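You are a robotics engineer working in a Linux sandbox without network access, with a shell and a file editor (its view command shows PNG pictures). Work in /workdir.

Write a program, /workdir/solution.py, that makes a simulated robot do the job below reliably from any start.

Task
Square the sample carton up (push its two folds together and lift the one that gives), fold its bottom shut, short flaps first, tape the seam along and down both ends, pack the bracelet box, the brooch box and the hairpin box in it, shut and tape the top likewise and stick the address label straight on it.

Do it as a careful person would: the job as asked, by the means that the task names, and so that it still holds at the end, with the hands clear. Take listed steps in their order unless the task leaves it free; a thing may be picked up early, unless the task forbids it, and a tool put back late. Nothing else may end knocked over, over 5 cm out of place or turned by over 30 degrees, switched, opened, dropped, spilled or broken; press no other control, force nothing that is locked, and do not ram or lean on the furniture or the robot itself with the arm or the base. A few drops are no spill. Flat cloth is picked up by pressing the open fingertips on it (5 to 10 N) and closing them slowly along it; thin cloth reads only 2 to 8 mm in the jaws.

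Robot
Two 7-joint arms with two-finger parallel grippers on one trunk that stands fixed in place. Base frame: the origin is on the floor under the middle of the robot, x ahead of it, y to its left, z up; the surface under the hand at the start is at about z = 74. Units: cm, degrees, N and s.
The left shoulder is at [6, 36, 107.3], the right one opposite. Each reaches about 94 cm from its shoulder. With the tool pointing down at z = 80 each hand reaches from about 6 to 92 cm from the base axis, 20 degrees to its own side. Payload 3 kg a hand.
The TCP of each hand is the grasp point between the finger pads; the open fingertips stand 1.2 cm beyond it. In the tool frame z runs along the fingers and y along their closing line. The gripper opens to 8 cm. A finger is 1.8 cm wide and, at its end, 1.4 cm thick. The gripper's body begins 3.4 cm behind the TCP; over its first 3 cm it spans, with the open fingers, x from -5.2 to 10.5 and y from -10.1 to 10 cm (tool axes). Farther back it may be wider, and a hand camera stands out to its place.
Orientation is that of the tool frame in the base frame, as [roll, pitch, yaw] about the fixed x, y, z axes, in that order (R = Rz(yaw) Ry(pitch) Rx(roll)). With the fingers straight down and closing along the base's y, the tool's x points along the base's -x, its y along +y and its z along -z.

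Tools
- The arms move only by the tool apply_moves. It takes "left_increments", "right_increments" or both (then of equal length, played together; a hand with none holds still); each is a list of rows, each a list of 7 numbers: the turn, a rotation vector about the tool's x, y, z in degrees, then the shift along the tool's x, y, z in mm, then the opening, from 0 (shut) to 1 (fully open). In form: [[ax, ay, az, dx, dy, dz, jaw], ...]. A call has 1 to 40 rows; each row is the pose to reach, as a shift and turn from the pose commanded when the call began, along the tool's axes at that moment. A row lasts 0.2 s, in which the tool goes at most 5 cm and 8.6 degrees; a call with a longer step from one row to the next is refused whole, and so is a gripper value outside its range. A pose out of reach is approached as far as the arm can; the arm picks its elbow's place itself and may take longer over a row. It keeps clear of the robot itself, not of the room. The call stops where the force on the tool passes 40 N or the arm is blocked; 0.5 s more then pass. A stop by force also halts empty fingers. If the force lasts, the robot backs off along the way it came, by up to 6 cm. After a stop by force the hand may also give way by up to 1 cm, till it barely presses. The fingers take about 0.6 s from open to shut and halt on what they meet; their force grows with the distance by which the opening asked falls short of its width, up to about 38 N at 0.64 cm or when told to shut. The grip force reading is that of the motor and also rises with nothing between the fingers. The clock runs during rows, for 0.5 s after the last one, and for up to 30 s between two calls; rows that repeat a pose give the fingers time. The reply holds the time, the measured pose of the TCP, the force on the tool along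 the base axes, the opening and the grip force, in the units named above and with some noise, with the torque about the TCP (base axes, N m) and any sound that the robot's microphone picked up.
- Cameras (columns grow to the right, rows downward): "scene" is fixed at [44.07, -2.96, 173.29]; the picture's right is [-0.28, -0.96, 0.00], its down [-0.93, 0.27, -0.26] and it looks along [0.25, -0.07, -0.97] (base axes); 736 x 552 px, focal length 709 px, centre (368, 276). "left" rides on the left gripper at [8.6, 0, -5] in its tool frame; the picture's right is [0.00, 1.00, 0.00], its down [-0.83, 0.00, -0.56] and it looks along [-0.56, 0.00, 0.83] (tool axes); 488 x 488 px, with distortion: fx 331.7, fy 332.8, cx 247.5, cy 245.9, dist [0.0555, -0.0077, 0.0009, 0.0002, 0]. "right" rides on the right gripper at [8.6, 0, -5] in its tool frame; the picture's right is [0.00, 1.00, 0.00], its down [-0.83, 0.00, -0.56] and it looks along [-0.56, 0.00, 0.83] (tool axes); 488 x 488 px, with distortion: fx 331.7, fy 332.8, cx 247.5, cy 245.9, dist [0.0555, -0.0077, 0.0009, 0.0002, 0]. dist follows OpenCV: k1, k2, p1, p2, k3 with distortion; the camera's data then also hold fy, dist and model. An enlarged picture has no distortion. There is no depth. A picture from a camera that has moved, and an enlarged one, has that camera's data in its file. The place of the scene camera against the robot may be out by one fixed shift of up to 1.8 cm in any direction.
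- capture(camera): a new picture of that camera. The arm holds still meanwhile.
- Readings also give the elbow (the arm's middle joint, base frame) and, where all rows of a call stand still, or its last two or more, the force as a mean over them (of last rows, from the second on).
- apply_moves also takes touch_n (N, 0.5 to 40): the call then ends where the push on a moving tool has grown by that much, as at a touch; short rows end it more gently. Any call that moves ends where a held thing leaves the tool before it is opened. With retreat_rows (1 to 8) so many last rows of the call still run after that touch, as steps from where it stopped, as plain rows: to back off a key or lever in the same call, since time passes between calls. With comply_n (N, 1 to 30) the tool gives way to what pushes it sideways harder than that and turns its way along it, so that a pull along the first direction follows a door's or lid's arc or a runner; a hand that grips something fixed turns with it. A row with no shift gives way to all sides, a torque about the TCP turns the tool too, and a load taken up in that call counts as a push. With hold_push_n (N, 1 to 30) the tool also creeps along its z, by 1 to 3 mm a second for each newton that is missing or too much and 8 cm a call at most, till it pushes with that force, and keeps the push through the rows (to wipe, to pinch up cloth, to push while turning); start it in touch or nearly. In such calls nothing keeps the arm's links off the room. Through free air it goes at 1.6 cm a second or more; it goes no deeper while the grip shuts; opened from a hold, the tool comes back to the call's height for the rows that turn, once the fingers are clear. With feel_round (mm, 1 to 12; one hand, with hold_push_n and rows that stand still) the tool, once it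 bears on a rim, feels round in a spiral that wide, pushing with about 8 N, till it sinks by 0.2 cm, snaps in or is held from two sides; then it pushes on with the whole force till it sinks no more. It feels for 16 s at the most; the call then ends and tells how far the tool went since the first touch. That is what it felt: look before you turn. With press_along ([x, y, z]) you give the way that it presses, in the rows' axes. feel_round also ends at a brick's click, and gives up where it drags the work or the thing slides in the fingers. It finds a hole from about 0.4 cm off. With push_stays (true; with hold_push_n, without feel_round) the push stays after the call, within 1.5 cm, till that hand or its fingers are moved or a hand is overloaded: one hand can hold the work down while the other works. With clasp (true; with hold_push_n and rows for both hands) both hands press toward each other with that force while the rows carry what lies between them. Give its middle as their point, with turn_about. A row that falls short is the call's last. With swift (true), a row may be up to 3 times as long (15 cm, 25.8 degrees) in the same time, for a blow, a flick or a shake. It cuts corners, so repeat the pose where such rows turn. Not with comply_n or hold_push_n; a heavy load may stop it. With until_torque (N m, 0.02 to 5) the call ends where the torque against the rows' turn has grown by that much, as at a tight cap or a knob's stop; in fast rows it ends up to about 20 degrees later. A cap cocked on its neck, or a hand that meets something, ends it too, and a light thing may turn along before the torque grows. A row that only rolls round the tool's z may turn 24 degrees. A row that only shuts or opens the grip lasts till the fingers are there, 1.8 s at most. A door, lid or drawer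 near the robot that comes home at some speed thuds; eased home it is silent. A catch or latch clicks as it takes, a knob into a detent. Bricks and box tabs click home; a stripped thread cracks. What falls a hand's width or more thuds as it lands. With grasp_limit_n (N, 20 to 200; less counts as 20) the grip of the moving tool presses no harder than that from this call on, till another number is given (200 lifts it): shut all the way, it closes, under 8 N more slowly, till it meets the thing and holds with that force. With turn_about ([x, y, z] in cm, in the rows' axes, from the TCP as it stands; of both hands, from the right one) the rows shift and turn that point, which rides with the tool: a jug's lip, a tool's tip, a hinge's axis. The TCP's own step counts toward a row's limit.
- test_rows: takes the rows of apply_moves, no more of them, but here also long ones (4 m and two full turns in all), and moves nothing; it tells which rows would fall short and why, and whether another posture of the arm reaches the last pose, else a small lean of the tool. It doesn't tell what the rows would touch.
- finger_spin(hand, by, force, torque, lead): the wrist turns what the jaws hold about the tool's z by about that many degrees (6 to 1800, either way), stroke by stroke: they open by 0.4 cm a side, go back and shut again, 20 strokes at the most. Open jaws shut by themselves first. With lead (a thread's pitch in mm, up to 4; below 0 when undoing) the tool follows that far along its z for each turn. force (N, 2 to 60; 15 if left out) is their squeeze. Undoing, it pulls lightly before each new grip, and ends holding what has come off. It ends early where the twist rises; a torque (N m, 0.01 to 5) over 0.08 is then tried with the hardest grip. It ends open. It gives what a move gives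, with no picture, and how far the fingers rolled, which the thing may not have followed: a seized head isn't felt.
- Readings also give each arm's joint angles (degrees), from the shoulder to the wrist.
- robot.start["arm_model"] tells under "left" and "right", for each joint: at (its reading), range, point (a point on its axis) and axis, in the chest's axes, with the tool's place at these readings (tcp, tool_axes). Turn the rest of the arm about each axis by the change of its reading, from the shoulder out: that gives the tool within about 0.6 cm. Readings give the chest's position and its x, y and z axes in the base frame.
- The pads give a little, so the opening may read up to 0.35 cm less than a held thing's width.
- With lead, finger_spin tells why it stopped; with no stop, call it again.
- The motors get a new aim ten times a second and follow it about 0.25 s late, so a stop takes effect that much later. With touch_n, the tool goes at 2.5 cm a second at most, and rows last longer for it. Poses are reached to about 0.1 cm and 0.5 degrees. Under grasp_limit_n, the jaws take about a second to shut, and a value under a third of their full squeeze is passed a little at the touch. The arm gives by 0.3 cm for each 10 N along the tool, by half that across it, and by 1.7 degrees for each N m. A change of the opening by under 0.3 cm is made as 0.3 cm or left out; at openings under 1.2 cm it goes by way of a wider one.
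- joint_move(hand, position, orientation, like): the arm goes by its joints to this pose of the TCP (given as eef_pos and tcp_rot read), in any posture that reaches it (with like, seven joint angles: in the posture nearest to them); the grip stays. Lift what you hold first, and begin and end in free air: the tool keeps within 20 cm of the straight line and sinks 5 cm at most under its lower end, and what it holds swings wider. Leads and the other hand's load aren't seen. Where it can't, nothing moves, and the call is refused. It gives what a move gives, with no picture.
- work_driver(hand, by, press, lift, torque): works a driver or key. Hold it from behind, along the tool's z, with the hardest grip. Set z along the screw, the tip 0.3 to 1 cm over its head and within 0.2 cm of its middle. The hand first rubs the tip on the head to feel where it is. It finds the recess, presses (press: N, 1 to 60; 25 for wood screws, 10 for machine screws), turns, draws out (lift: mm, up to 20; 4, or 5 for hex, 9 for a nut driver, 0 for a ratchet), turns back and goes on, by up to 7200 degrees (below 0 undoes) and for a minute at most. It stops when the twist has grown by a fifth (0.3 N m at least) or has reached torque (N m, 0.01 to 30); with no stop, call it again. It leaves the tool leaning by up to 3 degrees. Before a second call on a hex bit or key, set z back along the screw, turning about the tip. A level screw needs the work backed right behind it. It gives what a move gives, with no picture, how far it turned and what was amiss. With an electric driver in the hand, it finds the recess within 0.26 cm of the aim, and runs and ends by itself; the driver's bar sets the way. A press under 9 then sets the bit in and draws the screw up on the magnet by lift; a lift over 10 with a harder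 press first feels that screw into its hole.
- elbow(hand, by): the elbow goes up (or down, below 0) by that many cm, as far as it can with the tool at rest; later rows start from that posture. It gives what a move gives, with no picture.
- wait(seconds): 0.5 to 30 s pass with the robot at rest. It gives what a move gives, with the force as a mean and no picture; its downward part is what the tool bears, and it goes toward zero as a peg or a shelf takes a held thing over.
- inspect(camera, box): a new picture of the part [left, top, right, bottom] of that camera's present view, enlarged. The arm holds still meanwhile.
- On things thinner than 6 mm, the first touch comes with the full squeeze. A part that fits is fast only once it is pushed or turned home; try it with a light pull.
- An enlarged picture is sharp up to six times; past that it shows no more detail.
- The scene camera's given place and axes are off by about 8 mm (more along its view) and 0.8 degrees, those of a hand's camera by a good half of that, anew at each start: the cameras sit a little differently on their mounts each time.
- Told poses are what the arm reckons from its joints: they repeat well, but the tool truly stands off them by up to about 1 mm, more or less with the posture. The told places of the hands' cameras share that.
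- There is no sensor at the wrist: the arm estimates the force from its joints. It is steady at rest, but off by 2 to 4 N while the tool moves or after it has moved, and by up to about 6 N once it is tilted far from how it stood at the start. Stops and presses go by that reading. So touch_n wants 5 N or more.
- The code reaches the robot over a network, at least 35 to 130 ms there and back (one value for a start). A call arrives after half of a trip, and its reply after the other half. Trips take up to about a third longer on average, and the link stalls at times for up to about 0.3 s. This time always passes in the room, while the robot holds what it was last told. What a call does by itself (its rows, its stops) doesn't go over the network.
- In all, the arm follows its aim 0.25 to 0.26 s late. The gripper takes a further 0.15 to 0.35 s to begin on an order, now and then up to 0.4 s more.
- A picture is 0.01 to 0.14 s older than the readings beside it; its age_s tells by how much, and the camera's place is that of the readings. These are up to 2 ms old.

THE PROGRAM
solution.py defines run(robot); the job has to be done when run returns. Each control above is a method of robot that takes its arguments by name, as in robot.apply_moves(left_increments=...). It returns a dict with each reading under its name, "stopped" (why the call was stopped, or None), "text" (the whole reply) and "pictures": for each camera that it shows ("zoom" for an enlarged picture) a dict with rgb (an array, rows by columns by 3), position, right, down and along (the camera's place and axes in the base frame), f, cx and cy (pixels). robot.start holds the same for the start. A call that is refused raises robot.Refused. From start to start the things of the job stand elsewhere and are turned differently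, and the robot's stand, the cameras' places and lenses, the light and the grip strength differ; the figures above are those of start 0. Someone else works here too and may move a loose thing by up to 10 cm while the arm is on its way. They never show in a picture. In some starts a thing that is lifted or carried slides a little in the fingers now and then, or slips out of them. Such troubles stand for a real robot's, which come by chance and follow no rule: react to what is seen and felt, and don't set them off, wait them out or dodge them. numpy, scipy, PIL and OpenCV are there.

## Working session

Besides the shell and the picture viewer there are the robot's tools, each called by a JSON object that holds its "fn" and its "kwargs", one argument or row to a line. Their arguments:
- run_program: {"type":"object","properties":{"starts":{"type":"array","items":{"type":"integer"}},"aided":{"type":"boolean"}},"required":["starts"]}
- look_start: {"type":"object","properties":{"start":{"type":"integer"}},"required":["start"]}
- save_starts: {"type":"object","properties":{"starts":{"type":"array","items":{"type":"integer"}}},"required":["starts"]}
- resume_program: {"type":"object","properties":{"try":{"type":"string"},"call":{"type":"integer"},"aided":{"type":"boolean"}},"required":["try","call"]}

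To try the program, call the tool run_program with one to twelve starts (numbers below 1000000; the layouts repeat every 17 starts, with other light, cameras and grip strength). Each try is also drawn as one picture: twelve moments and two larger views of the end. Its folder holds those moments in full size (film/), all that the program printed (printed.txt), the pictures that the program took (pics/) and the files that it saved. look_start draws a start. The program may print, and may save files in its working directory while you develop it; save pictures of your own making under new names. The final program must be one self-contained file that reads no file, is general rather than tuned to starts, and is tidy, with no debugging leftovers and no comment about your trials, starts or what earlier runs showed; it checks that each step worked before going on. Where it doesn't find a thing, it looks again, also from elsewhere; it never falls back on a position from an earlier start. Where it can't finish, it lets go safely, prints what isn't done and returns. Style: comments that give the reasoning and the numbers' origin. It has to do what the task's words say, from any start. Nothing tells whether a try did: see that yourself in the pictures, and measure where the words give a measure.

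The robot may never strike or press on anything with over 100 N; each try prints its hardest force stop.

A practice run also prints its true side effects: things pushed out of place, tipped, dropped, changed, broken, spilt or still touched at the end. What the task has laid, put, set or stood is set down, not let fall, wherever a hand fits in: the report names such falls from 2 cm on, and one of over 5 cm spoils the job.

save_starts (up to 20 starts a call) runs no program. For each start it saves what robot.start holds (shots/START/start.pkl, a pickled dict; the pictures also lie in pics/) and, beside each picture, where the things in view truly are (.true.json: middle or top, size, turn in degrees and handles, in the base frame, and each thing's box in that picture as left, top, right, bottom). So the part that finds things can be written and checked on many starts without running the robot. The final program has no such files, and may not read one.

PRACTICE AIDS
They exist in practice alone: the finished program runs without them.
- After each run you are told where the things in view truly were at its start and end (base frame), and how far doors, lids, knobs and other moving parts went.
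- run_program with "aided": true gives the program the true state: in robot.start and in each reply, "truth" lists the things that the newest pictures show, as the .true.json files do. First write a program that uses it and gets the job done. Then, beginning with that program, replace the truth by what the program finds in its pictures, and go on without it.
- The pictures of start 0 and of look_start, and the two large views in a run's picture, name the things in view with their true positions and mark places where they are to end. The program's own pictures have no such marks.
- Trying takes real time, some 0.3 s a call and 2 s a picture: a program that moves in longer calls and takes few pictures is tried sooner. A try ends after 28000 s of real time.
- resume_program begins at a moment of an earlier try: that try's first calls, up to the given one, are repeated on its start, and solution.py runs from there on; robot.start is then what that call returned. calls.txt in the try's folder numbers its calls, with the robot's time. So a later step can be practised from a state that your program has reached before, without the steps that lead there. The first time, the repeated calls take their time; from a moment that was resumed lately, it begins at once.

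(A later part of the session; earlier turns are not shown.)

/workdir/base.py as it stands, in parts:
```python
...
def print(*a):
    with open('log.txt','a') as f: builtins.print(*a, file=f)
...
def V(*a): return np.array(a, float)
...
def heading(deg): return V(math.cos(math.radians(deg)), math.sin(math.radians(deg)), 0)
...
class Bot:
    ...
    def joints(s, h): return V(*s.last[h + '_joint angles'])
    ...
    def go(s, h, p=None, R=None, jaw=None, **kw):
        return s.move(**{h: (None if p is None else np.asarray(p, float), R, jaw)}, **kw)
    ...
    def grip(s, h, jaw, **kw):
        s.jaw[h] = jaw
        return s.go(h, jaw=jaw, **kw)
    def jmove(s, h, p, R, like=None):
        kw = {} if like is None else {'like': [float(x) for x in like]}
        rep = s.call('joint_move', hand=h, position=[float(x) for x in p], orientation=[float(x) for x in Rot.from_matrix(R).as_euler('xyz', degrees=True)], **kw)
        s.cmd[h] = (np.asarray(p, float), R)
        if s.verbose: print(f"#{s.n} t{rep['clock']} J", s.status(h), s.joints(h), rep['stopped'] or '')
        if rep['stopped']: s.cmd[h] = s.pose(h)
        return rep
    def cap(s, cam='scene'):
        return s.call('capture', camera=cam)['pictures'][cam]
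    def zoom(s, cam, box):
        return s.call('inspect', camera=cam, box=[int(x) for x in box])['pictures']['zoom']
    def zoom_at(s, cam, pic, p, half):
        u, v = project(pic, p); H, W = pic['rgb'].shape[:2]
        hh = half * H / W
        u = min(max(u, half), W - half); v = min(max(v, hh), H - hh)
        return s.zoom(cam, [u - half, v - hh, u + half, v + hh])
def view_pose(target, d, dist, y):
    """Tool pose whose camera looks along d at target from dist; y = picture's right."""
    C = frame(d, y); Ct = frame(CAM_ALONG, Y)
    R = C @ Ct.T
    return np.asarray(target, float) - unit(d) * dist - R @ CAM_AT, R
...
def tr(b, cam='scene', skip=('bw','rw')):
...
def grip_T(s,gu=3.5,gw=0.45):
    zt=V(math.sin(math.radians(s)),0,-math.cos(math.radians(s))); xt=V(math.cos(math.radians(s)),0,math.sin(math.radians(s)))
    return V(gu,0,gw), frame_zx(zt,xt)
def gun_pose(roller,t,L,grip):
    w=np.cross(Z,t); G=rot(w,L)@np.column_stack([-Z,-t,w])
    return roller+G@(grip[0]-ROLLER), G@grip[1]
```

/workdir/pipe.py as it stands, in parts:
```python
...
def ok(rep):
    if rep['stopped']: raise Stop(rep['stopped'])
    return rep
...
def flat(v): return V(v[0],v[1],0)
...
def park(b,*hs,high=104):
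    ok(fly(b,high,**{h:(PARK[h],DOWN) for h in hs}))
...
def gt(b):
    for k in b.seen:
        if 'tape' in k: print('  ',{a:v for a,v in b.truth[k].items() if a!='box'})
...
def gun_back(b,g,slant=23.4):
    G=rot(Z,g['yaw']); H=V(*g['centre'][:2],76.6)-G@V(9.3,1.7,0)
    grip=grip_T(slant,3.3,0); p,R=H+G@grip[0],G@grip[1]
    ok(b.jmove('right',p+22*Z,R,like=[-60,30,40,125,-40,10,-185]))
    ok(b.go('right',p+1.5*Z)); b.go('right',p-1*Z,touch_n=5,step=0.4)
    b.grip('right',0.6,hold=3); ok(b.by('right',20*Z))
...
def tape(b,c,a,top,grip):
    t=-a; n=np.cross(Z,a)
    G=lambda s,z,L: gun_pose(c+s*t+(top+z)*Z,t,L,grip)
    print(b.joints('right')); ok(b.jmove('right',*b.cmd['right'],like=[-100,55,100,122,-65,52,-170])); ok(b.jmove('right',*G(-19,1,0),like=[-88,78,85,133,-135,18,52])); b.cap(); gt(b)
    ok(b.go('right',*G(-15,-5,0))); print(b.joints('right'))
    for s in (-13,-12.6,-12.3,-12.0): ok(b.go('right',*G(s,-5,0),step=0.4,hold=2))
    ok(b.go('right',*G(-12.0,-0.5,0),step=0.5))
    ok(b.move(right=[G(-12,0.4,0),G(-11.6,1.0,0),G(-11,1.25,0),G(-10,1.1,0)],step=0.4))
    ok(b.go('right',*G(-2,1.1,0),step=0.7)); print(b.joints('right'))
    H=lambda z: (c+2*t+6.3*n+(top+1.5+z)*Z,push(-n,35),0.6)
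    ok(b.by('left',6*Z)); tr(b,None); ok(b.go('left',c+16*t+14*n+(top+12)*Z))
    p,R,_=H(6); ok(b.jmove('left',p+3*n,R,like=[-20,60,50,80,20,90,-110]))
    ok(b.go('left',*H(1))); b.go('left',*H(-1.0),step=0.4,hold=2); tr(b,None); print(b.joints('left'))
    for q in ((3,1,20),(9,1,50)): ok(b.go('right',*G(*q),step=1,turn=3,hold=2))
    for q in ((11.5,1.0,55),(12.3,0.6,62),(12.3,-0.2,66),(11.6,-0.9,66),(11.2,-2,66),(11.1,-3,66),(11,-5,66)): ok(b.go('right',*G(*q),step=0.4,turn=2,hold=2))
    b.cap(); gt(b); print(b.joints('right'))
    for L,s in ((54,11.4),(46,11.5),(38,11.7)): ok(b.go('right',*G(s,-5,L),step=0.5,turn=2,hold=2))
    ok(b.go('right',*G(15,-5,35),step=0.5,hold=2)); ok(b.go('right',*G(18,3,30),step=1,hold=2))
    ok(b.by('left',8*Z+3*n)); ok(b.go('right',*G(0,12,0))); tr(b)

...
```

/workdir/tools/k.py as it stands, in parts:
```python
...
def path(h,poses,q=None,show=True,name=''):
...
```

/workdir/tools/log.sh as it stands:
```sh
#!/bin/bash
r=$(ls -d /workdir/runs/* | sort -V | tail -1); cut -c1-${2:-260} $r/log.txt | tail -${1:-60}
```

```bash
cd /workdir && cat solution.py; for r in 031 032 033 037 039 043 044 047 048 049 054 055 058; do echo "=== $r"; cat runs/${r}_start4/solution.py; done; cat kin.py; cat tools/k.py
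```

```text
import sys; sys.path.insert(0,'/workdir')
from pipe import *
def run(robot):
    b = Bot(robot); b.jaw['right']=0
    tr(b); a=heading(b.truth['sample carton']['yaw']); n=np.cross(Z,a); c=flat(b.truth['sample carton']['centre'])-7.68*n+0.35*a; t=-a
    G=lambda s,z,L: gun_pose(c+s*t+(84+z)*Z,t,L,grip_T(23.4,3.3,0))
    p0,R0=b.cmd['right']; p,R=G(-19,1,0); print(p,ang(R0,R))
    print(b.call('test_rows',right_increments=[[*map(float,rotvec(R0.T@R)),*map(float,10*R0.T@(p-p0)),0]])['text'][:600])
    for z in (1,6,12,18):
      for like in ([-88,78,85,133,-135,18,52],[-90,55,97,127,-72,8,16],None):
        try:
            b.jmove('right',*G(-19,z,0),like=like); print('OK',z,like); break
        except robot.Refused as e: print('REFUSED',z,like,e)
      else: continue
      break
    for z in (1,-5):
        b.go('right',*G(-17,z,0)); print(b.joints('right'))
=== 031
import sys; sys.path.insert(0,'/workdir')
from pipe import *
def run(robot):
    b = Bot(robot)
    try:
        park(b,'left','right')
        F,h=drag(b)
        L,h=squeeze(b,F,h)
        stand(b,L,h)
    except Stop as e: print('STOP',e); tr(b)
=== 032
import sys; sys.path.insert(0,'/workdir')
from pipe import *
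def run(robot):
    b = Bot(robot)
    try:
        tr(b); f=b.truth['back bottom flap']; a=heading(b.truth['sample carton']['yaw']); c=flat(f['pivot'])-7.5*np.cross(Z,a)
        square(b,c,a,28)
        short(b,'left',c,a,91.2,0.4*np.cross(Z,a)); tr(b)
        fence(b,'left',c,a,91.2)
        b.grip('right',0.3,hold=2); b.by('right',7*Z); 
        ok(fly(b,104,right=(c+14.5*a+91*Z,push(-a,62),1))); print(b.joints('right'),b.joints('left')); tr(b)
        short(b,'right',c,-a,91.2); fence(b,'right',c,-a,91.2); tr(b)
    except Stop as e: print('STOP',e); tr(b)
=== 033
import sys; sys.path.insert(0,'/workdir')
from pipe import *
def run(robot):
    b = Bot(robot)
    try:
        tr(b); a=heading(b.truth['sample carton']['yaw']); n=np.cross(Z,a); c=flat(b.truth['inside']['top'])
        ok(b.move(left=(b.cmd['left'][0]-3*a,),right=(b.cmd['right'][0]+3*a,)))
        both=lambda inner,dz,gap=None,skew=12: dict(left=crease_pose(c,a,n,91.2,inner,dz,gap,skew),right=crease_pose(c,-a,n,91.2,inner,dz,gap,skew))
        ok(fly(b,100,**both(2.4,6,8))); tr(b)
        for seq in ([(2.4,-2,8)],[(2.4,-2,8),(1.3,-2,None)],[(2.4,-2,8),(1.3,-2,None),(0.6,-2,None)]):
            for s in seq: ok(b.move(**both(*s),step=1,hold=3)); tr(b,None)
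            ok(b.move(**both(2.6,-2,8),step=1,hold=3))
            ok(b.move(**both(2.6,5,8),step=1,hold=3)); tr(b)
    except Stop as e: print('STOP',e); tr(b)
=== 037
import sys; sys.path.insert(0,'/workdir')
from pipe import *
def run(robot):
    b = Bot(robot)
    def where():
        tr(b); a=heading(b.truth['sample carton']['yaw']); return flat(b.truth['inside']['top']),a,np.cross(Z,a)
    try:
        c,a,n=where()
        vise(b,c,a,91.2,at=2); tr(b); print(b.joints('left'),b.joints('right'))
        b.by('left',5*Z+3*n); tr(b,None)
        ok(hop(b,106,left=hold_pose(c,a,91.2,4,6.5,-14))); tr(b)
        for off,dz in ((4,6.5),(1.5,5.5),(0,4),(0,1.7)):
            ok(b.go('left',*hold_pose(c,a,91.2,off,dz),step=0.7)); tr(b,None)
        b.by('right',6*Z-3*n); park(b,'right'); tr(b)
    except Stop as e: print('STOP',e); tr(b)
=== 039
import sys; sys.path.insert(0,'/workdir')
from pipe import *
def run(robot):
    b = Bot(robot)
    def where():
        tr(b); a=heading(b.truth['sample carton']['yaw']); return flat(b.truth['inside']['top']),a,np.cross(Z,a)
    try:
        c,a,n=where()
        b.move(left=(b.cmd['left'][0]-0.7*Z,),right=(b.cmd['right'][0]-0.7*Z,),hold=2); tr(b,None)
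        b.move(left=(b.cmd['left'][0]+8*Z+3*n,),right=(b.cmd['right'][0]+8*Z-3*n,)); tr(b,None)
        park(b,'right')
        H=lambda z: (c-8*a+(91.56+1.2+z)*Z,frame_zx(lean(a,15),-a),0.6)
        ok(hop(b,106,left=H(6)))
        for z in (3,1,0,-0.5): b.go('left',*H(z),step=0.5); tr(b,None)
        print(b.joints('left'))
        take_gun(b,dict(centre=[68.7,-51.2],yaw=13)); t=-a; top=91.56
        G=lambda s,z,L: gun_pose(c+s*t+(top+z)*Z,t,L,GRIP)
        ok(b.go('right',*G(-18,2,-10))); print(b.joints('right'))
        ok(b.go('right',*G(-14,-5,-10))); b.cap('right')
        b.go('right',*G(-11,-5,-10),touch_n=7,step=0.4); tr(b); gt(b)
        p=b.cmd['right'][0]; s0=(p-G(0,-5,-10)[0])@t+0.15; print('s0',s0)
        ok(b.go('right',*G(s0,-5,-10),hold=2))
        ok(b.go('right',*G(s0,-2,-10),step=0.5)); tr(b,None); b.cap('right')
        ok(b.go('right',*G(s0,0,-10),step=0.5)); tr(b,None)
        ok(b.move(right=[G(s0+1.2-1.2*math.cos(k),1.05*math.sin(k),-10) for k in (.4,.8,1.2,1.57)],step=0.4)); tr(b,None)
        ok(b.go('right',*G(-8,1.0,-5),step=0.5)); tr(b); b.cap('right')
        ok(b.go('right',*G(-3,1.0,-5),step=0.5)); tr(b); b.cap('right'); b.cap('left'); print(b.last['text'])
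    except Stop as e: print('STOP',e); tr(b)
=== 043
import sys; sys.path.insert(0,'/workdir')
from pipe import *
def run(robot):
    b = Bot(robot); b.jaw['right']=0
    def where():
        tr(b); a=heading(b.truth['sample carton']['yaw']); return flat(b.truth['inside']['top']),a,np.cross(Z,a)
    try:
        c,a,n=where(); t=-a; top=91.56; GRIP=grip_T(23.4,3.3,0)
        b.by('left',-0.5*Z); tr(b,None)
        G=lambda s,z,L: gun_pose(c+s*t+(top+z)*Z,t,L,GRIP)
        ok(b.jmove('right',*G(-20,4,0),like=[-68,79,84,120,-145,25,70])); b.cap(); gt(b)
        ok(b.go('right',*G(-14.5,-5,0))); print(b.joints('right'))
        ok(b.go('right',*G(-13,-5,0),step=0.4,hold=2))
        for s in (-12.6,-12.3,-12.0): ok(b.go('right',*G(s,-5,0),step=0.4,hold=2))
        ok(b.go('right',*G(-12.0,-2.5,0),step=0.5)); ok(b.go('right',*G(-12.0,-0.5,0),step=0.5))
        ok(b.move(right=[G(-12,0.4,0),G(-11.6,1.0,0),G(-11,1.25,0),G(-10,1.1,0)],step=0.4))
        ok(b.go('right',*G(-2,1.1,0),step=0.7)); print(b.joints('right'))
        b.by('left',6*Z); tr(b,None)
        pv,Rv=view_pose(c+12*t+90*Z,-n-0.3*t-0.7*Z,30,t)
        ok(b.jmove('left',V(50,25,110),DOWN,like('left',V(50,25,110),DOWN)))
        ok(b.jmove('left',pv,Rv,like('left',pv,Rv))); b.cap('left'); tr(b)
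        ok(b.go('right',*G(5,1.1,0),step=0.7)); print(b.joints('right')); tr(b,None)
        ok(b.go('right',*G(10.5,1.1,0),step=0.7)); print(b.joints('right')); b.cap('left'); tr(b)
        ok(b.go('right',*G(14,1.1,0),step=0.7)); b.cap('left'); tr(b,None)
        ok(b.go('right',*G(17,1.1,0),step=0.7)); b.cap('left'); tr(b,None)
        ok(b.go('right',*G(17,-3,0),step=0.7)); b.cap('left'); tr(b,None)
        ok(b.go('right',*G(14,-6,0),step=0.7)); b.cap('left'); tr(b,None)
    except Stop as e: print('STOP',e); tr(b)
=== 044
import sys; sys.path.insert(0,'/workdir')
from pipe import *
def run(robot):
    b = Bot(robot); b.jaw['right']=0
    try:
        c=V(55.9,-8.7,0); a=heading(-59); n=np.cross(Z,a); t=-a; top=91.56; GRIP=grip_T(23.4,3.3,0)
        G=lambda s,z,L: gun_pose(c+s*t+(top+z)*Z,t,L,GRIP)
        H=lambda z: (c+2*t+6.3*n+(top+1.5+z)*Z,push(-n,35),0.6)
        ok(b.go('left',c+14*t+14*n+103*Z))
        p,R,_=H(6); ok(b.jmove('left',p+3*n,R,like=[-20,60,50,80,20,90,-110]))
        ok(b.go('left',*H(1))); b.go('left',*H(-0.5),step=0.4,hold=2); tr(b); print(b.joints('left'),b.last['left_elbow'])
        for s,L in ((3,20),(9,50)):
            ok(b.go('right',*G(s,1.0,L),step=1,turn=3,hold=2)); print(b.joints('right')); tr(b); gt(b)
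        ok(b.move(right=[G(11,1.0,50),G(11.8,0.5,50),G(12.1,-0.3,50),G(12,-1,50)],step=0.4,hold=2)); tr(b,None)
        ok(b.go('right',*G(12,-3,50),step=0.5,hold=2)); ok(b.go('right',*G(12,-5,50),step=0.5,hold=2)); print(b.joints('right')); tr(b); gt(b)
        for L,s in ((42,12),(36,12.1),(30,12.3),(24,12.6)): ok(b.go('right',*G(s,-5,L),step=0.5,turn=2,hold=2))
        print(b.joints('right'))
        ok(b.go('right',*G(15,-5,30),step=0.5,hold=2)); ok(b.go('right',*G(18,3,30),step=1,hold=2)); ok(b.go('right',*G(0,12,0)))
        b.by('left',8*Z); 
        pv,Rv=view_pose(c+12*t+90*Z,-0.5*n-t-0.7*Z,24,t)
        ok(b.jmove('left',pv,Rv,like('left',pv,Rv))); b.cap('left'); tr(b)
    except Stop as e: print('STOP',e); tr(b)
=== 047
import sys; sys.path.insert(0,'/workdir')
from pipe import *
def run(robot):
    b = Bot(robot); b.jaw['right']=0
    try:
        c=V(55.9,-8.7,0); a=heading(-59); n=np.cross(Z,a); t=-a; top=91.56; GRIP=grip_T(23.4,3.3,0)
        G=lambda s,z,L: gun_pose(c+s*t+(top+z)*Z,t,L,GRIP)
        H=lambda z: (c+2*t+6.3*n+(top+1.5+z)*Z,push(-n,35),0.6)
        for q in ((11.5,1.0,55),(12.3,0.6,62),(12.3,-0.2,66),(11.6,-0.9,66),(11.2,-2,66),(11.2,-3,66),(10.7,-4,66),(10.7,-5,66)): ok(b.go('right',*G(*q),step=0.4,turn=2,hold=2))
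        b.cap(); gt(b); print(b.joints('right'))
        for L,s in ((54,11.4),(46,11.5),(38,11.7),(34,11.9)): ok(b.go('right',*G(s,-5,L),step=0.5,turn=2,hold=2))
        ok(b.go('right',*G(15,-5,30),step=0.5,hold=2)); ok(b.go('right',*G(18,3,30),step=1,hold=2)); ok(b.go('right',*G(0,12,0)))
        b.by('left',8*Z); 
        pv,Rv=view_pose(c+12*t+90*Z,-0.5*n-t-0.7*Z,24,t)
        ok(b.jmove('left',pv,Rv,like('left',pv,Rv))); b.cap('left'); tr(b)
    except Stop as e: print('STOP',e); tr(b)
=== 048
import sys; sys.path.insert(0,'/workdir')
from pipe import *
def run(robot):
    b = Bot(robot); b.jaw['right']=0
    def where():
        tr(b); a=heading(b.truth['sample carton']['yaw']); return flat(b.truth['inside']['top']),a,np.cross(Z,a)
    try:
        c,a,n=where()
        b.by('left',8*Z)
        gun_back(b,dict(centre=[68.7,-51.2],yaw=13))
        flip(b,c,a,V(56,-10,0))
    except Stop as e: print('STOP',e); tr(b)
=== 049
import sys; sys.path.insert(0,'/workdir')
from pipe import *
def run(robot):
    b = Bot(robot)
    def where():
        tr(b); a=heading(b.truth['sample carton']['yaw']); return flat(b.truth['inside']['top']),a,np.cross(Z,a)
    try:
        c,a,n=where()
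        for k in ('front top flap','left top flap','inside','sample carton','bracelet box'): print({q:v for q,v in b.truth.get(k,{}).items() if q not in ('box','name')})
        spread(b,c,a,83.8)
    except Stop as e: print('STOP',e); tr(b)
=== 054
import sys; sys.path.insert(0,'/workdir')
from pipe import *
def run(robot):
    b = Bot(robot)
    def where():
        tr(b); a=heading(b.truth['sample carton']['yaw']); n=np.cross(Z,a); return flat(b.truth['sample carton']['centre'])-7.68*n+0.35*a,a,n
    def along(name,toward):
        u=heading(b.truth[name]['yaw']+90); return u if u@toward>0 else -u
    try:
        park(b,'right','left'); b.go('left',V(45,45,104))
        c,a,n=where()
        take_box(b,'left','brooch box',along('brooch box',Y),20)
        c,a,n=where(); u=rot(Z,14)@a
        put_box(b,'left',c+1.9*a-2.0*n+80.8*Z,-u,5.2)
        take_box(b,'left','hairpin box',along('hairpin box',-Y),20)
        c,a,n=where(); u=rot(Z,10)@a
        put_box(b,'left',c-2.9*a+2.4*n+80.8*Z,u,4.4)
        take_box(b,'left','bracelet box',along('bracelet box',-Y),0,4.0,1.9)
        c,a,n=where()
        put_box(b,'left',c+1.25*n+81.0*Z,-n,5.0)
        park(b,'left')
        c,a,n=where()
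        top_shorts(b,c,a)
        c,a,n=where()
        fold_longs(b,c,a,83.8,-75)
        park(b,'left','right'); tr(b)
    except Stop as e: print('STOP',e); tr(b)
=== 055
import sys; sys.path.insert(0,'/workdir')
from pipe import *
def run(robot):
    b = Bot(robot)
    def where():
        tr(b); a=heading(b.truth['sample carton']['yaw']); n=np.cross(Z,a); return flat(b.truth['sample carton']['centre'])-7.68*n+0.35*a,a,n
    try:
        c,a,n=where()
        top_shorts(b,c,a)
        c,a,n=where()
        fold_longs(b,c,a,83.8,-75)
        park(b,'right'); c,a,n=where()
        hold_end(b,c,a,84.0)
        take_gun(b,dict(centre=[68.7,-51.2],yaw=13))
        c,a,n=where()
        tape(b,c,a,84.0,grip_T(23.4,3.3,0))
    except Stop as e: print('STOP',e); tr(b)
=== 058
import sys; sys.path.insert(0,'/workdir')
from pipe import *
def run(robot):
    b = Bot(robot)
    def where():
        tr(b); a=heading(b.truth['sample carton']['yaw']); n=np.cross(Z,a); return flat(b.truth['sample carton']['centre'])-7.68*n+0.35*a,a,n
    try:
        c,a,n=where()
        shut(b,c,a,83.8)
        take_gun(b,dict(centre=[68.7,-51.2],yaw=13))
        c,a,n=where()
        tape(b,c,a,84.0,grip_T(23.4,3.3,0))
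    except Stop as e: print('STOP',e); tr(b)
    except robot.Refused as e: print('REFUSED',e); tr(b)
from base import *
def skew_rot(a, t):
    K = np.array([[0, -a[2], a[1]], [a[2], 0, -a[0]], [-a[1], a[0], 0]])
    return np.eye(3) + math.sin(t) * K + (1 - math.cos(t)) * K @ K
class Arm:
    def __init__(s, start, h):
        m = start['arm_model'][h]; c = V(*start['chest position']); A = np.array(start['chest axes']).T
        s.q0 = V(*m['at']); s.lo, s.hi = np.array(m['range']).T
        s.pt = np.array(m['point']) @ A.T + c; s.ax = np.array([unit(a) for a in m['axis']]) @ A.T
        s.tcp = A @ V(*m['tcp']) + c; s.R = Rot.from_matrix(A @ np.array(m['tool_axes']).T).as_matrix()
    def fk(s, q):
        R = np.eye(3); t = np.zeros(3); pts = np.empty((7, 3)); axs = np.empty((7, 3))
        for i in range(7):
            pts[i] = R @ s.pt[i] + t; axs[i] = R @ s.ax[i]
            R = R @ skew_rot(s.ax[i], math.radians(q[i] - s.q0[i])); t = pts[i] - R @ s.pt[i]
        return R @ s.tcp + t, R @ s.R, pts, axs
    def ik(s, p, R, q, iters=60, rest=None):
        q = np.array(q, float); mid = (s.lo + s.hi) / 2; half = (s.hi - s.lo) / 2
        for k in range(iters):
            pc, Rc, pts, axs = s.fk(q)
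            e = np.r_[p - pc, 20 * Rot.from_matrix(R @ Rc.T).as_rotvec()]
            J = np.vstack([np.cross(axs, pc - pts).T, 20 * axs.T])
            Jp = J.T @ np.linalg.inv(J @ J.T + 2 * np.eye(6))
            u = (q - mid) / half; g = -0.15 * u ** 7 if rest is None else np.radians(rest - q) * 0.2 - 0.3 * u ** 9
            dq = Jp @ e + (np.eye(7) - np.linalg.pinv(J) @ J) @ g
            dq *= min(1, 0.3 / (np.abs(dq).max() + 1e-9))
            q = np.clip(q + np.degrees(dq), s.lo, s.hi)
            if np.linalg.norm(e) < 0.02 and np.abs(dq).max() < 2e-3: break
        pc, Rc, pts, _ = s.fk(q)
        return q, np.linalg.norm(p - pc) + ang(R, Rc) / 3
    def margin(s, q): return float(np.minimum(q - s.lo, s.hi - q).min())
import sys,pickle; sys.path.insert(0,'/workdir')
from kin import *
from builtins import print
START=pickle.load(open('/workdir/shots/0/start.pkl','rb'))
A={h:Arm(START,h) for h in HANDS}
HOME={'left':V(10,0,0,125,0,55,10),'right':V(10,0,0,125,0,55,10)}
def path(h,poses,q=None,show=True,name=''):
    a=A[h]; q=HOME[h] if q is None else q
    p0,R0,_,_=a.fk(q); out=[]
    for p,R in poses:
        n=max(1,int(max(np.linalg.norm(p-p0)/5,ang(R,R0)/10))+1); rv=Rot.from_matrix(R0.T@R).as_rotvec(); worst=0
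        for i in range(1,n+1):
            q,e=a.ik(p0+(p-p0)*i/n,R0@Rot.from_rotvec(rv*i/n).as_matrix(),q,iters=8 if i<n else 40); 
        pts=a.fk(q)[2]
        if show: print(name,h[0],fmt(p,0),'err%.1f'%e,'q',fmt(q,0),'m%.0f'%a.margin(q),'elbow',fmt(pts[3],0),'wrist',fmt(pts[5],0))
        p0,R0=p,R; out.append((q,e))
    return out
def lean(d,a): return unit(d*math.sin(math.radians(a))-Z*math.cos(math.radians(a)))
def posture(h,p,R,n=1):
    """elbow-up postures with the wrist well bent, best first"""
    a=A[h]; s=1 if h=='left' else -1; out=[]
    az=math.degrees(math.atan2(p[1]-36*s,p[0]-6))
    for q5 in (-120,0,120):
        for q7 in (-150,-45,60):
            for sw in (0,35):
                q0=V(-s*az-sw,20+sw/2,sw*1.3,115,q5,60,q7)
                q,e=a.ik(p,R,q0,iters=50)
                if e<0.2:
                    el=a.fk(q)[2][3]
                    out.append((min(a.margin(q),q[5],45)+0.1*(el[2]-130),q,el))
    out.sort(key=lambda t:-t[0]); return out[:n]
```

View /workdir/start0/pics/000_scene.png

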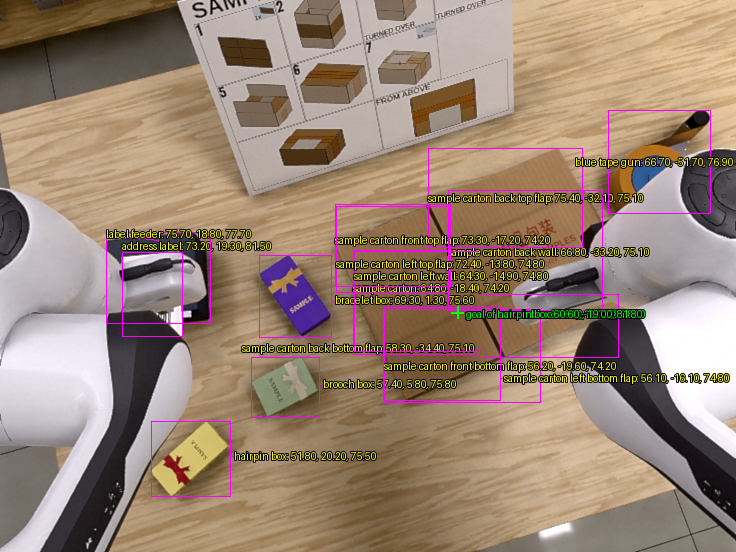

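```bash
cd /workdir && cat > solution.py <<'EOF'
import sys; sys.path.insert(0,'/workdir')
from pipe import *
def run(robot):
    b = Bot(robot); b.jaw['right']=0
    tr(b); a=heading(b.truth['sample carton']['yaw']); n=np.cross(Z,a); c=flat(b.truth['sample carton']['centre'])-7.68*n+0.35*a; t=-a
    top=84.0
    G=lambda s,z,L: gun_pose(c+s*t+(top+z)*Z,t,L,grip_T(23.4,3.3,0))
    print(b.joints('right'), b.cmd['right'][0], G(-19,1,0)[0])
    for z in (12,8,4,1):
      for like in ([-68,79,84,120,-145,25,70],[-80,80,85,125,-115,16,33]):
        try:
            b.jmove('right',*G(-20,z,0),like=like); print('OK',z,like); break
        except robot.Refused as e: print('REFUSED',z,like,e)
      else: continue
      break
    print(b.last['right_elbow'])
    for z in (1,-5):
        b.go('right',*G(-17,z,0)); print(b.joints('right'), b.last['right_elbow'])
    tr(b); gt(b)
EOF
```

```text
(no output)
```

{"fn": "resume_program", "kwargs": {
  "try": "058_start4",
  "call": 305,
  "aided": true
}}

```text
start 4: the program ran to its end; ended at 534 s after 6 calls; force stops 0; side effects: sample carton back top is still touched; sample carton front top is still touched; sample gun is still touched; picture: runs/060_start4/film.png
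truly, at the start (base frame, cm): sample carton middle [66.5, -14.0, 74.2], turned -93.0 degrees; bracelet box middle [68.0, 6.8, 75.6], turned 150.0 degrees; sample carton inside top [62.3, -13.8, 81.8], turned -93.0 degrees; brooch box middle [51.8, 11.8, 75.8], turned -61.0 degrees; hairpin box middle [51.0, 26.4, 75.5], turned 151.0 degrees; address label middle [78.5, 17.6, 81.5], turned -98.0 degrees; sample carton back bottom flap middle [57.1, -28.5, 75.1], turned to 0.0 degrees (shut 90.0, open 0.0); sample carton front bottom flap middle [57.9, -13.5, 74.2], turned to 0.0 degrees (shut 90.0, open 0.0); sample carton left bottom flap middle [58.5, -10.1, 74.8], turned to 0.0 degrees (shut 90.0, open 0.0); sample carton back wall middle [65.7, -29.0, 75.1], turned to 178.0 degrees (shut 90.0, open 0.0); sample carton left wall middle [66.7, -10.5, 74.8], turned to 2.0 degrees (shut 90.0, open 0.0); sample carton back top flap middle [74.3, -29.5, 75.1], turned to 0.0 degrees (shut 90.0, open 0.0); label feeder middle [81.0, 17.2, 77.7], turned -98.0 degrees; sample carton front top flap middle [75.2, -14.5, 74.2], turned to 0.0 degrees (shut 90.0, open 0.0); sample carton left top flap middle [75.0, -11.0, 74.8], turned to 0.0 degrees (shut 90.0, open 0.0); blue tape gun middle [68.7, -51.2, 76.9], turned 13.0 degrees
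truly, at the end (base frame, cm): sample carton middle [61.2, -5.5, 79.0], turned -55.0 degrees; bracelet box middle [55.5, -10.0, 79.7], turned 123.0 degrees; address label middle [78.5, 17.6, 81.5], turned -98.0 degrees; sample carton left top flap middle [51.0, -4.0, 83.2], turned to 92.9 degrees (shut 90.0, open 0.0); sample carton left wall middle [48.7, -1.0, 79.0], turned to 87.4 degrees (shut 90.0, open 0.0); sample carton front top flap middle [58.1, -7.7, 83.8], turned to 90.4 degrees (shut 90.0, open 0.0); blue tape gun middle [67.4, -28.4, 92.8], turned -124.0 degrees; sample carton back top flap middle [52.1, -12.6, 83.8], turned to 90.4 degrees (shut 90.0, open 0.0); sample carton back wall middle [49.0, -14.8, 79.0], turned to 92.6 degrees (shut 90.0, open 0.0); sample carton right top flap middle [59.2, -16.3, 83.3], turned to 92.3 degrees (shut 90.0, open 0.0); sample carton right wall middle [61.5, -19.3, 79.0], turned to 87.4 degrees (shut 90.0, open 0.0); leaflet middle [99.8, -21.3, 87.3], turned -91.0 degrees; label feeder middle [81.0, 17.2, 77.7], turned -98.0 degrees
truly, parts that move: sample carton back bottom flap turns from 90 (shut) to 0 (open) degrees: 0 at the start, 0 to 0 on the way, 0 at the end; sample carton front bottom flap turns from 90 (shut) to 0 (open) degrees: 0 at the start, 0 to 0 on the way, 0 at the end; sample carton left bottom flap turns from 90 (shut) to 0 (open) degrees: 0 at the start, 0 to 0 on the way, 0 at the end; sample carton back wall turns from 90 (shut) to 0 (open) degrees: 178 at the start, 92.6 to 178 on the way, 92.6 at the end; sample carton left wall turns from 90 (shut) to 0 (open) degrees: 2 at the start, 2 to 87.4 on the way, 87.4 at the end; sample carton back top flap turns from 90 (shut) to 0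 (open) degrees: 0 at the start, 0 to 90.4 on the way, 90.4 at the end; sample carton front top flap turns from 90 (shut) to 0 (open) degrees: 0 at the start, 0 to 90.4 on the way, 90.4 at the end; sample carton left top flap turns from 90 (shut) to 0 (open) degrees: 0 at the start, 0 to 92.9 on the way, 92.9 at the end
```

```bash
cd /workdir && tools/log.sh
```

```text
   T C[61.2, -5.5, 79.0] y-55.0 t90 bt=90 ft=90 lt=93 lw=87 rt=92
[-104.    58.9   97.8  121.9  -62.    51.  -174.6] [ 63.47 -54.14 108.16] [ 67.84 -28.38 104.9 ]
REFUSED 12 [-68, 79, 84, 120, -145, 25, 70] it found no way there; nothing moved
#3 t530.4 J R [68.5 -29.2 115.9] e0.1/0 F[0 0 -5] w2.2/28 [-82.5  67.4  93.6 124.  -88.3  14.4  20.6] 
OK 12 [-80, 80, 85, 125, -115, 16, 33]
[18.0, -63.61, 119.91]
#4 t532.5 R [66.7 -26.8 104.9] e0.0/0 F[1 1 -4] w2.2/28 
[ -79.1   74.9   84.2  125.4 -120.2   13.5   42.3] [19.9, -64.62, 114.7]
#5 t533.5 R [66.7 -26.8 98.9] e0.0/0 F[-0 0 -3] w2.2/28 
[ -77.9   82.9   79.5  124.1 -130.8   14.6   44.1] [20.48, -65.09, 109.7]
   T C[61.2, -5.5, 79.0] y-55.0 t90 bt=90 ft=90 lt=93 lw=87 rt=92
   {'name': 'blue tape gun', 'centre': [67.4, -28.4, 92.8], 'size': [30.7, 12.5, 5.8], 'yaw': -120.0, 'tilt': 90, 'foot_top_z': [77.4, 108.2], 'handles': [[66.4, -27.0, 102.2]]}
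```

```bash
cd /workdir && python - <<'EOF'
s=open('pipe.py').read()
old=s[s.index("    print(b.joints('right')); ok(b.jmove('right',*b.cmd['right'],like=[-100"):s.index("    ok(b.go('right',*G(-15,-5,0))); print")]
s=s.replace(old,"    ok(b.jmove('right',*G(-20,12,0),like=[-80,80,85,125,-115,16,33])); ok(b.go('right',*G(-17,1,0))); b.cap(); gt(b)\n")
open('pipe.py','w').write(s)
EOF
cat > solution.py <<'EOF'
import sys; sys.path.insert(0,'/workdir')
from pipe import *
def run(robot):
    b = Bot(robot); b.jaw['right']=0
    tr(b); a=heading(b.truth['sample carton']['yaw']); n=np.cross(Z,a); c=flat(b.truth['sample carton']['centre'])-7.68*n+0.35*a; t=-a
    try:
        tape(b,c,a,84.0,grip_T(23.4,3.3,0))
        park(b,'left')
        gun_back(b,dict(centre=[68.7,-51.2],yaw=13))
        tr(b); print(b.truth['address label']); print(b.truth['label feeder']); print([k for k in b.truth])
    except Stop as e: print('STOP',e); tr(b)
    except robot.Refused as e: print('REFUSED',e); tr(b)
EOF
```

```text
(no output)
```

{"fn": "resume_program", "kwargs": {
  "try": "058_start4",
  "call": 305,
  "aided": true
}}

```text
start 4: the program ran to its end; ended at 614 s after 42 calls; force stops 0; side effects: none; picture: runs/061_start4/film.png
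truly, at the start (base frame, cm): sample carton middle [66.5, -14.0, 74.2], turned -93.0 degrees; bracelet box middle [68.0, 6.8, 75.6], turned 150.0 degrees; sample carton inside top [62.3, -13.8, 81.8], turned -93.0 degrees; brooch box middle [51.8, 11.8, 75.8], turned -61.0 degrees; hairpin box middle [51.0, 26.4, 75.5], turned 151.0 degrees; address label middle [78.5, 17.6, 81.5], turned -98.0 degrees; sample carton back bottom flap middle [57.1, -28.5, 75.1], turned to 0.0 degrees (shut 90.0, open 0.0); sample carton front bottom flap middle [57.9, -13.5, 74.2], turned to 0.0 degrees (shut 90.0, open 0.0); sample carton left bottom flap middle [58.5, -10.1, 74.8], turned to 0.0 degrees (shut 90.0, open 0.0); sample carton back wall middle [65.7, -29.0, 75.1], turned to 178.0 degrees (shut 90.0, open 0.0); sample carton left wall middle [66.7, -10.5, 74.8], turned to 2.0 degrees (shut 90.0, open 0.0); sample carton back top flap middle [74.3, -29.5, 75.1], turned to 0.0 degrees (shut 90.0, open 0.0); label feeder middle [81.0, 17.2, 77.7], turned -98.0 degrees; sample carton front top flap middle [75.2, -14.5, 74.2], turned to 0.0 degrees (shut 90.0, open 0.0); sample carton left top flap middle [75.0, -11.0, 74.8], turned to 0.0 degrees (shut 90.0, open 0.0); blue tape gun middle [68.7, -51.2, 76.9], turned 13.0 degrees
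truly, at the end (base frame, cm): sample carton middle [61.3, -5.5, 79.0], turned -55.0 degrees; address label middle [78.5, 17.6, 81.5], turned -98.0 degrees; blue tape gun middle [68.8, -51.3, 76.9], turned 13.0 degrees; sample carton right wall middle [61.6, -19.3, 79.0], turned to 87.4 degrees (shut 90.0, open 0.0); sample carton left wall middle [48.8, -1.0, 79.0], turned to 87.4 degrees (shut 90.0, open 0.0); sample carton left top flap middle [51.1, -4.0, 83.2], turned to 93.0 degrees (shut 90.0, open 0.0); sample carton right top flap middle [59.3, -16.3, 83.3], turned to 92.0 degrees (shut 90.0, open 0.0); sample carton front top flap middle [58.2, -7.7, 83.8], turned to 90.4 degrees (shut 90.0, open 0.0); sample carton back top flap middle [52.2, -12.6, 83.8], turned to 90.3 degrees (shut 90.0, open 0.0)
truly, parts that move: sample carton back bottom flap turns from 90 (shut) to 0 (open) degrees: 0 at the start, 0 to 0 on the way, 0 at the end; sample carton front bottom flap turns from 90 (shut) to 0 (open) degrees: 0 at the start, 0 to 0 on the way, 0 at the end; sample carton left bottom flap turns from 90 (shut) to 0 (open) degrees: 0 at the start, 0 to 0 on the way, 0 at the end; sample carton back wall turns from 90 (shut) to 0 (open) degrees: 178 at the start, 92.6 to 178 on the way, 92.6 at the end; sample carton left wall turns from 90 (shut) to 0 (open) degrees: 2 at the start, 2 to 87.4 on the way, 87.4 at the end; sample carton back top flap turns from 90 (shut) to 0 (open) degrees: 0 at the start, 0 to 90.4 on the way, 90.3 at the end; sample carton front top flap turns from 90 (shut) to 0 (open) degrees: 0 at the start, 0 to 90.4 on the way, 90.4 at the end; sample carton left top flap turns from 90 (shut) to 0 (open) degrees: 0 at the start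, 0 to 93 on the way, 93 at the end
```

```bash
cd /workdir && tools/log.sh
```

```text
   T C[61.2, -5.5, 79.0] y-55.0 t90 bt=90 ft=90 lt=93 lw=87 rt=92
#2 t530.3 J R [68.5 -29.2 115.9] e0.1/0 F[0 1 -4] w2.2/28 [-82.5  67.2  93.8 124.  -88.   14.8  20.5] 
#3 t532.4 R [66.7 -26.8 104.9] e0.1/0 F[0 1 -4] w2.2/28 
   {'name': 'blue tape gun', 'centre': [67.4, -28.4, 98.8], 'size': [30.7, 12.5, 5.8], 'yaw': 12.0, 'tilt': 90, 'foot_top_z': [83.4, 114.2], 'handles': [[66.4, -27.0, 108.1]]}
#5 t533.6 R [65.6 -25.1 98.9] e0.0/0 F[-1 0 -2] w2.2/28 
[ -78.2   84.6   80.6  126.6 -134.6   17.7   47.2]
#6 t535.6 R [64.4 -23.5 98.9] e0.1/0 F[1 0 -5] w2.2/28 
#7 t536.8 R [64.2 -23.2 98.9] e0.1/0 F[1 2 -5] w2.2/28 
#8 t537.9 R [64.0 -23.0 98.9] e0.1/1 F[2 -2 -4] w2.2/28 
#9 t539.1 R [63.9 -22.8 98.9] e0.2/1 F[3 -2 -4] w2.2/28 
#10 t541.4 R [63.9 -22.8 103.4] e0.1/1 F[3 -2 -5] w2.2/28 
#11 t544.0 R [62.8 -21.2 105.4] e0.4/2 F[4 -3 7] w2.3/28  heard: rip
#12 t546.9 R [58.0 -14.5 105.2] e0.3/0 F[-0 -1 4] w2.2/28  heard: rip
[ -75.    83.6   92.   140.4 -137.8   35.2   61. ]
#13 t547.9 L [50.7 -4.0 90.8] e0.5/0 F[-1 1 2] w3.3/0 
   T C[61.2, -5.5, 79.0] y-55.0 t90 bt=90 ft=90 lt=93 lw=87 rt=92
#14 t549.6 L [57.4 10.9 95.5] e0.6/0 F[-3 -0 2] w3.3/0 
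#15 t552.2 J L [61.6 -3.2 91.6] e0.1/0 F[-0 1 1] w3.3/0 [  -1.9   51.3   41.5   79.4    0.5   73.2 -114.1] 
#16 t553.6 L [59.0 -4.9 86.5] e0.1/0 F[-0 1 2] w4.8/0 
#17 t555.6 L [59.1 -4.9 85.5] e1.0/0 F[-6 6 22] w4.8/0 
   T C[61.2, -5.5, 79.0] y-55.0 t90 bt=90 ft=90 lt=93 lw=87 rt=92
[  -0.2   54.4   40.3   84.3   -0.3   65.1 -114.3]
#18 t559.1 R [51.1 -4.7 105.1] e0.3/1 F[0 0 4] w2.2/28  heard: rip, rip, rip
#19 t563.5 R [42.3 7.9 100.3] e0.1/0 F[0 1 1] w2.2/28  heard: rip, rip
#20 t566.4 R [40.2 11.0 99.2] e0.2/0 F[-1 3 2] w2.2/28  heard: rip
#21 t569.2 R [38.8 13.0 96.7] e0.1/1 F[-1 -0 -3] w2.2/28 
#22 t571.4 R [38.4 13.7 94.8] e0.1/2 F[-1 5 -1] w2.2/28 
#23 t572.9 R [38.6 13.2 94.1] e0.2/2 F[-3 6 -3] w2.2/28  heard: rip
#24 t574.5 R [38.9 12.9 93.0] e0.2/2 F[-5 6 -4] w2.3/28 
#25 t576.0 R [38.9 12.8 92.0] e0.2/2 F[-3 6 -3] w2.3/28  heard: rip, snap, rip
#26 t578.2 R [39.0 12.7 90.0] e0.2/2 F[-4 4 -3] w2.4/29  heard: rip
   {'name': 'blue tape gun', 'centre': [42.0, 7.5, 88.4], 'size': [30.7, 12.5, 5.8], 'yaw': -56.0, 'tilt': 91, 'foot_top_z': [75.0, 101.7], 'handles': [[37.1, 15.0, 91.7]]}
[   1.2   55.9   67.1  136.6 -146.5  100.8   67.5]
#28 t580.8 R [40.4 10.7 93.3] e0.1/0 F[-1 1 -5] w2.4/28 
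#29 t582.9 R [41.6 9.1 95.2] e0.1/0 F[-1 3 -4] w2.3/28  heard: snap
#30 t585.1 R [42.7 7.4 96.7] e0.1/0 F[-2 4 -3] w2.3/28 
#31 t587.0 R [41.4 9.2 97.1] e0.1/0 F[1 1 -4] w2.2/28 
#32 t589.8 R [40.6 10.4 105.8] e0.1/0 F[0 3 -5] w2.2/28 
#33 t591.0 L [61.6 -3.2 92.5] e0.0/0 F[-0 0 1] w4.8/0 
#34 t593.7 R [57.0 -12.9 116.0] e0.1/0 F[0 1 -6] w2.2/28 
   T C[61.3, -5.5, 79.0] y-55.0 t90 bt=90 ft=90 lt=93 lw=87 rt=92
#36 t599.9 L [45.0 29.9 104.0] e0.1/0 F[0 1 -1] w4.8/0 
#37 t606.6 J R [63.3 -54.2 98.6] e0.1/0 F[-1 2 -4] w2.2/28 [ -89.1   24.1   70.   128.3  -20.5   24.8 -200.4] 
#38 t608.6 R [63.2 -54.3 78.1] e0.1/0 F[-0 1 -5] w2.2/28 
#39 t610.4 R [63.3 -54.2 76.6] e1.0/0 F[1 1 -3] w2.2/28 row 6 (right hand): the force on the tool changed by as much as was asked; the 
#40 t612.2 R [63.3 -54.3 76.6] e0.0/1 F[1 0 -1] w4.8/0 
#41 t614.1 R [63.5 -54.2 96.6] e0.1/1 F[-0 2 -0] w4.8/0 
   T C[61.3, -5.5, 79.0] y-55.0 t90 bt=90 ft=90 lt=93 lw=87 rt=92
{'name': 'address label', 'centre': [78.5, 17.6, 81.5], 'size': [7.6, 11.4, 0.0], 'yaw': -98.0, 'tilt': 0, 'foot_top_z': [81.4, 81.6]}
{'name': 'label feeder', 'centre': [81.0, 17.2, 77.7], 'size': [12.0, 11.8, 7.5], 'yaw': -98.0, 'tilt': 0, 'foot_top_z': [74.0, 81.5]}
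['sample carton', 'bracelet box', 'address label', 'left top flap', 'left wall', 'front top flap', 'blue tape gun', 'back top flap', 'back wall', 'right top flap', 'right wall', 'label feeder', 'leaflet']
```

View /workdir/runs/061_start4/film.png

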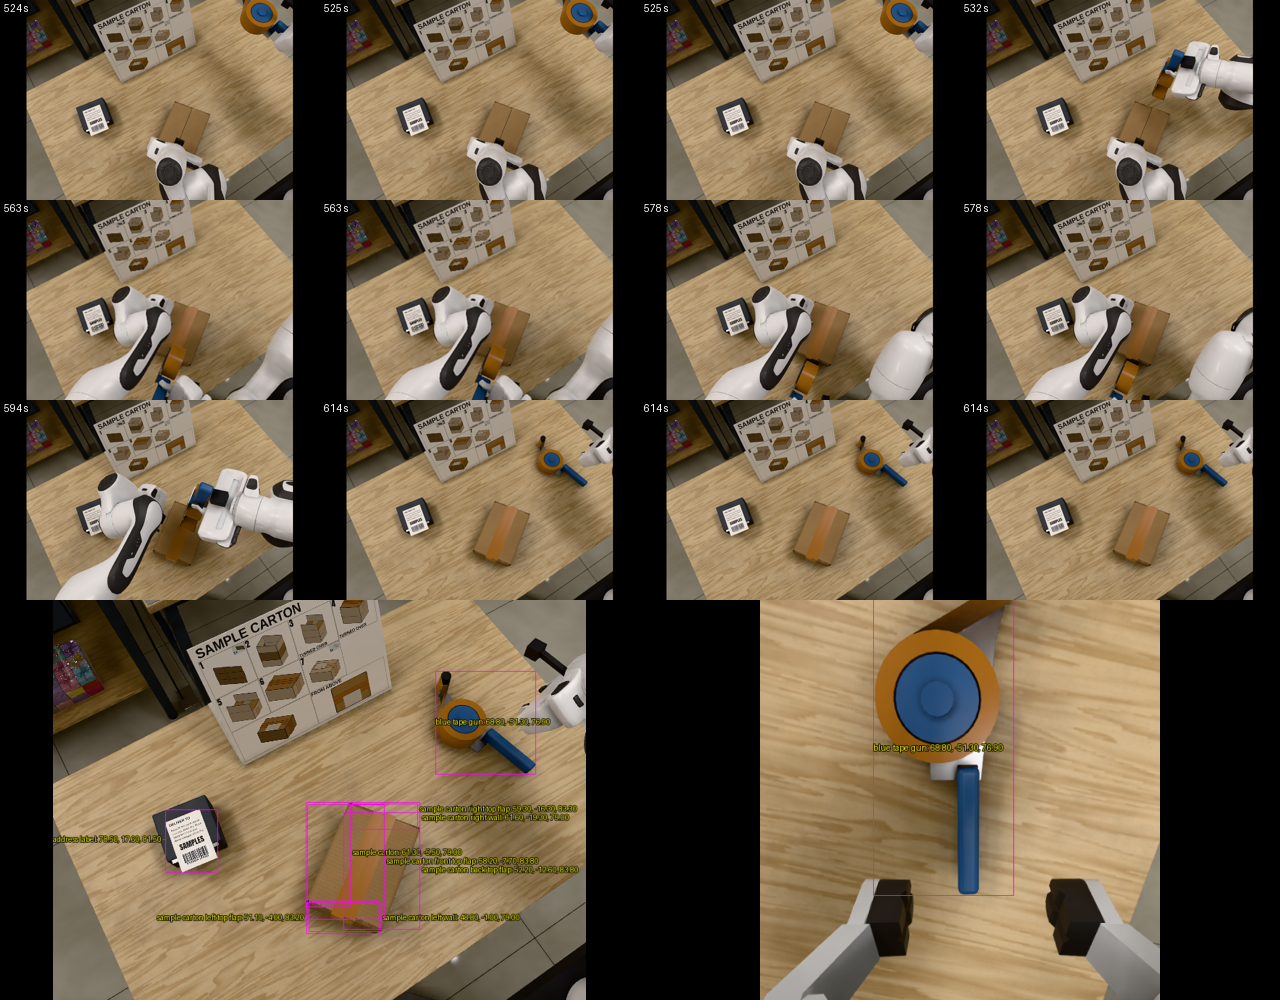

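```bash
cd /workdir
tail -3 runs/061_start4/calls.txt; cat > solution.py <<'EOF'
import sys; sys.path.insert(0,'/workdir')
from pipe import *
def run(robot):
    b = Bot(robot)
    park(b,'right')
    tr(b); a=heading(b.truth['sample carton']['yaw']); n=np.cross(Z,a); c=flat(b.truth['sample carton']['centre'])-7.68*n+0.35*a; t=-a
    pic=b.cap(); b.zoom_at('scene',pic,V(97,-21,88),130); b.zoom_at('scene',pic,V(78.5,17.6,81.5),62); b.zoom_at('scene',pic,c+84*Z,120)
    def look(h,target,d,dist,y):
        pv,Rv=view_pose(target,d,dist,y)
        try: b.jmove(h,pv,Rv,like(h,pv,Rv)); b.cap(h)
        except robot.Refused as e: print('REF',e)
    b.grip('left',1); b.grip('right',1)
    look('right',c+11*a+81*Z,-a-0.9*Z,26,n*1); park(b,'right')
    look('left',c-11*a+81*Z,a-0.9*Z,26,-n*1)
    look('left',V(76,17.6,81.5),X-1.2*Z,24,-Y)
    look('left',V(97,-21,88),X-0.5*Y-0.5*Z,34,-Y-0.5*X)
    b.zoom('left',[150,150,400,400])
EOF
```

```text
345 612.2 s apply_moves
346 614.1 s apply_moves
347 614.2 s capture
```

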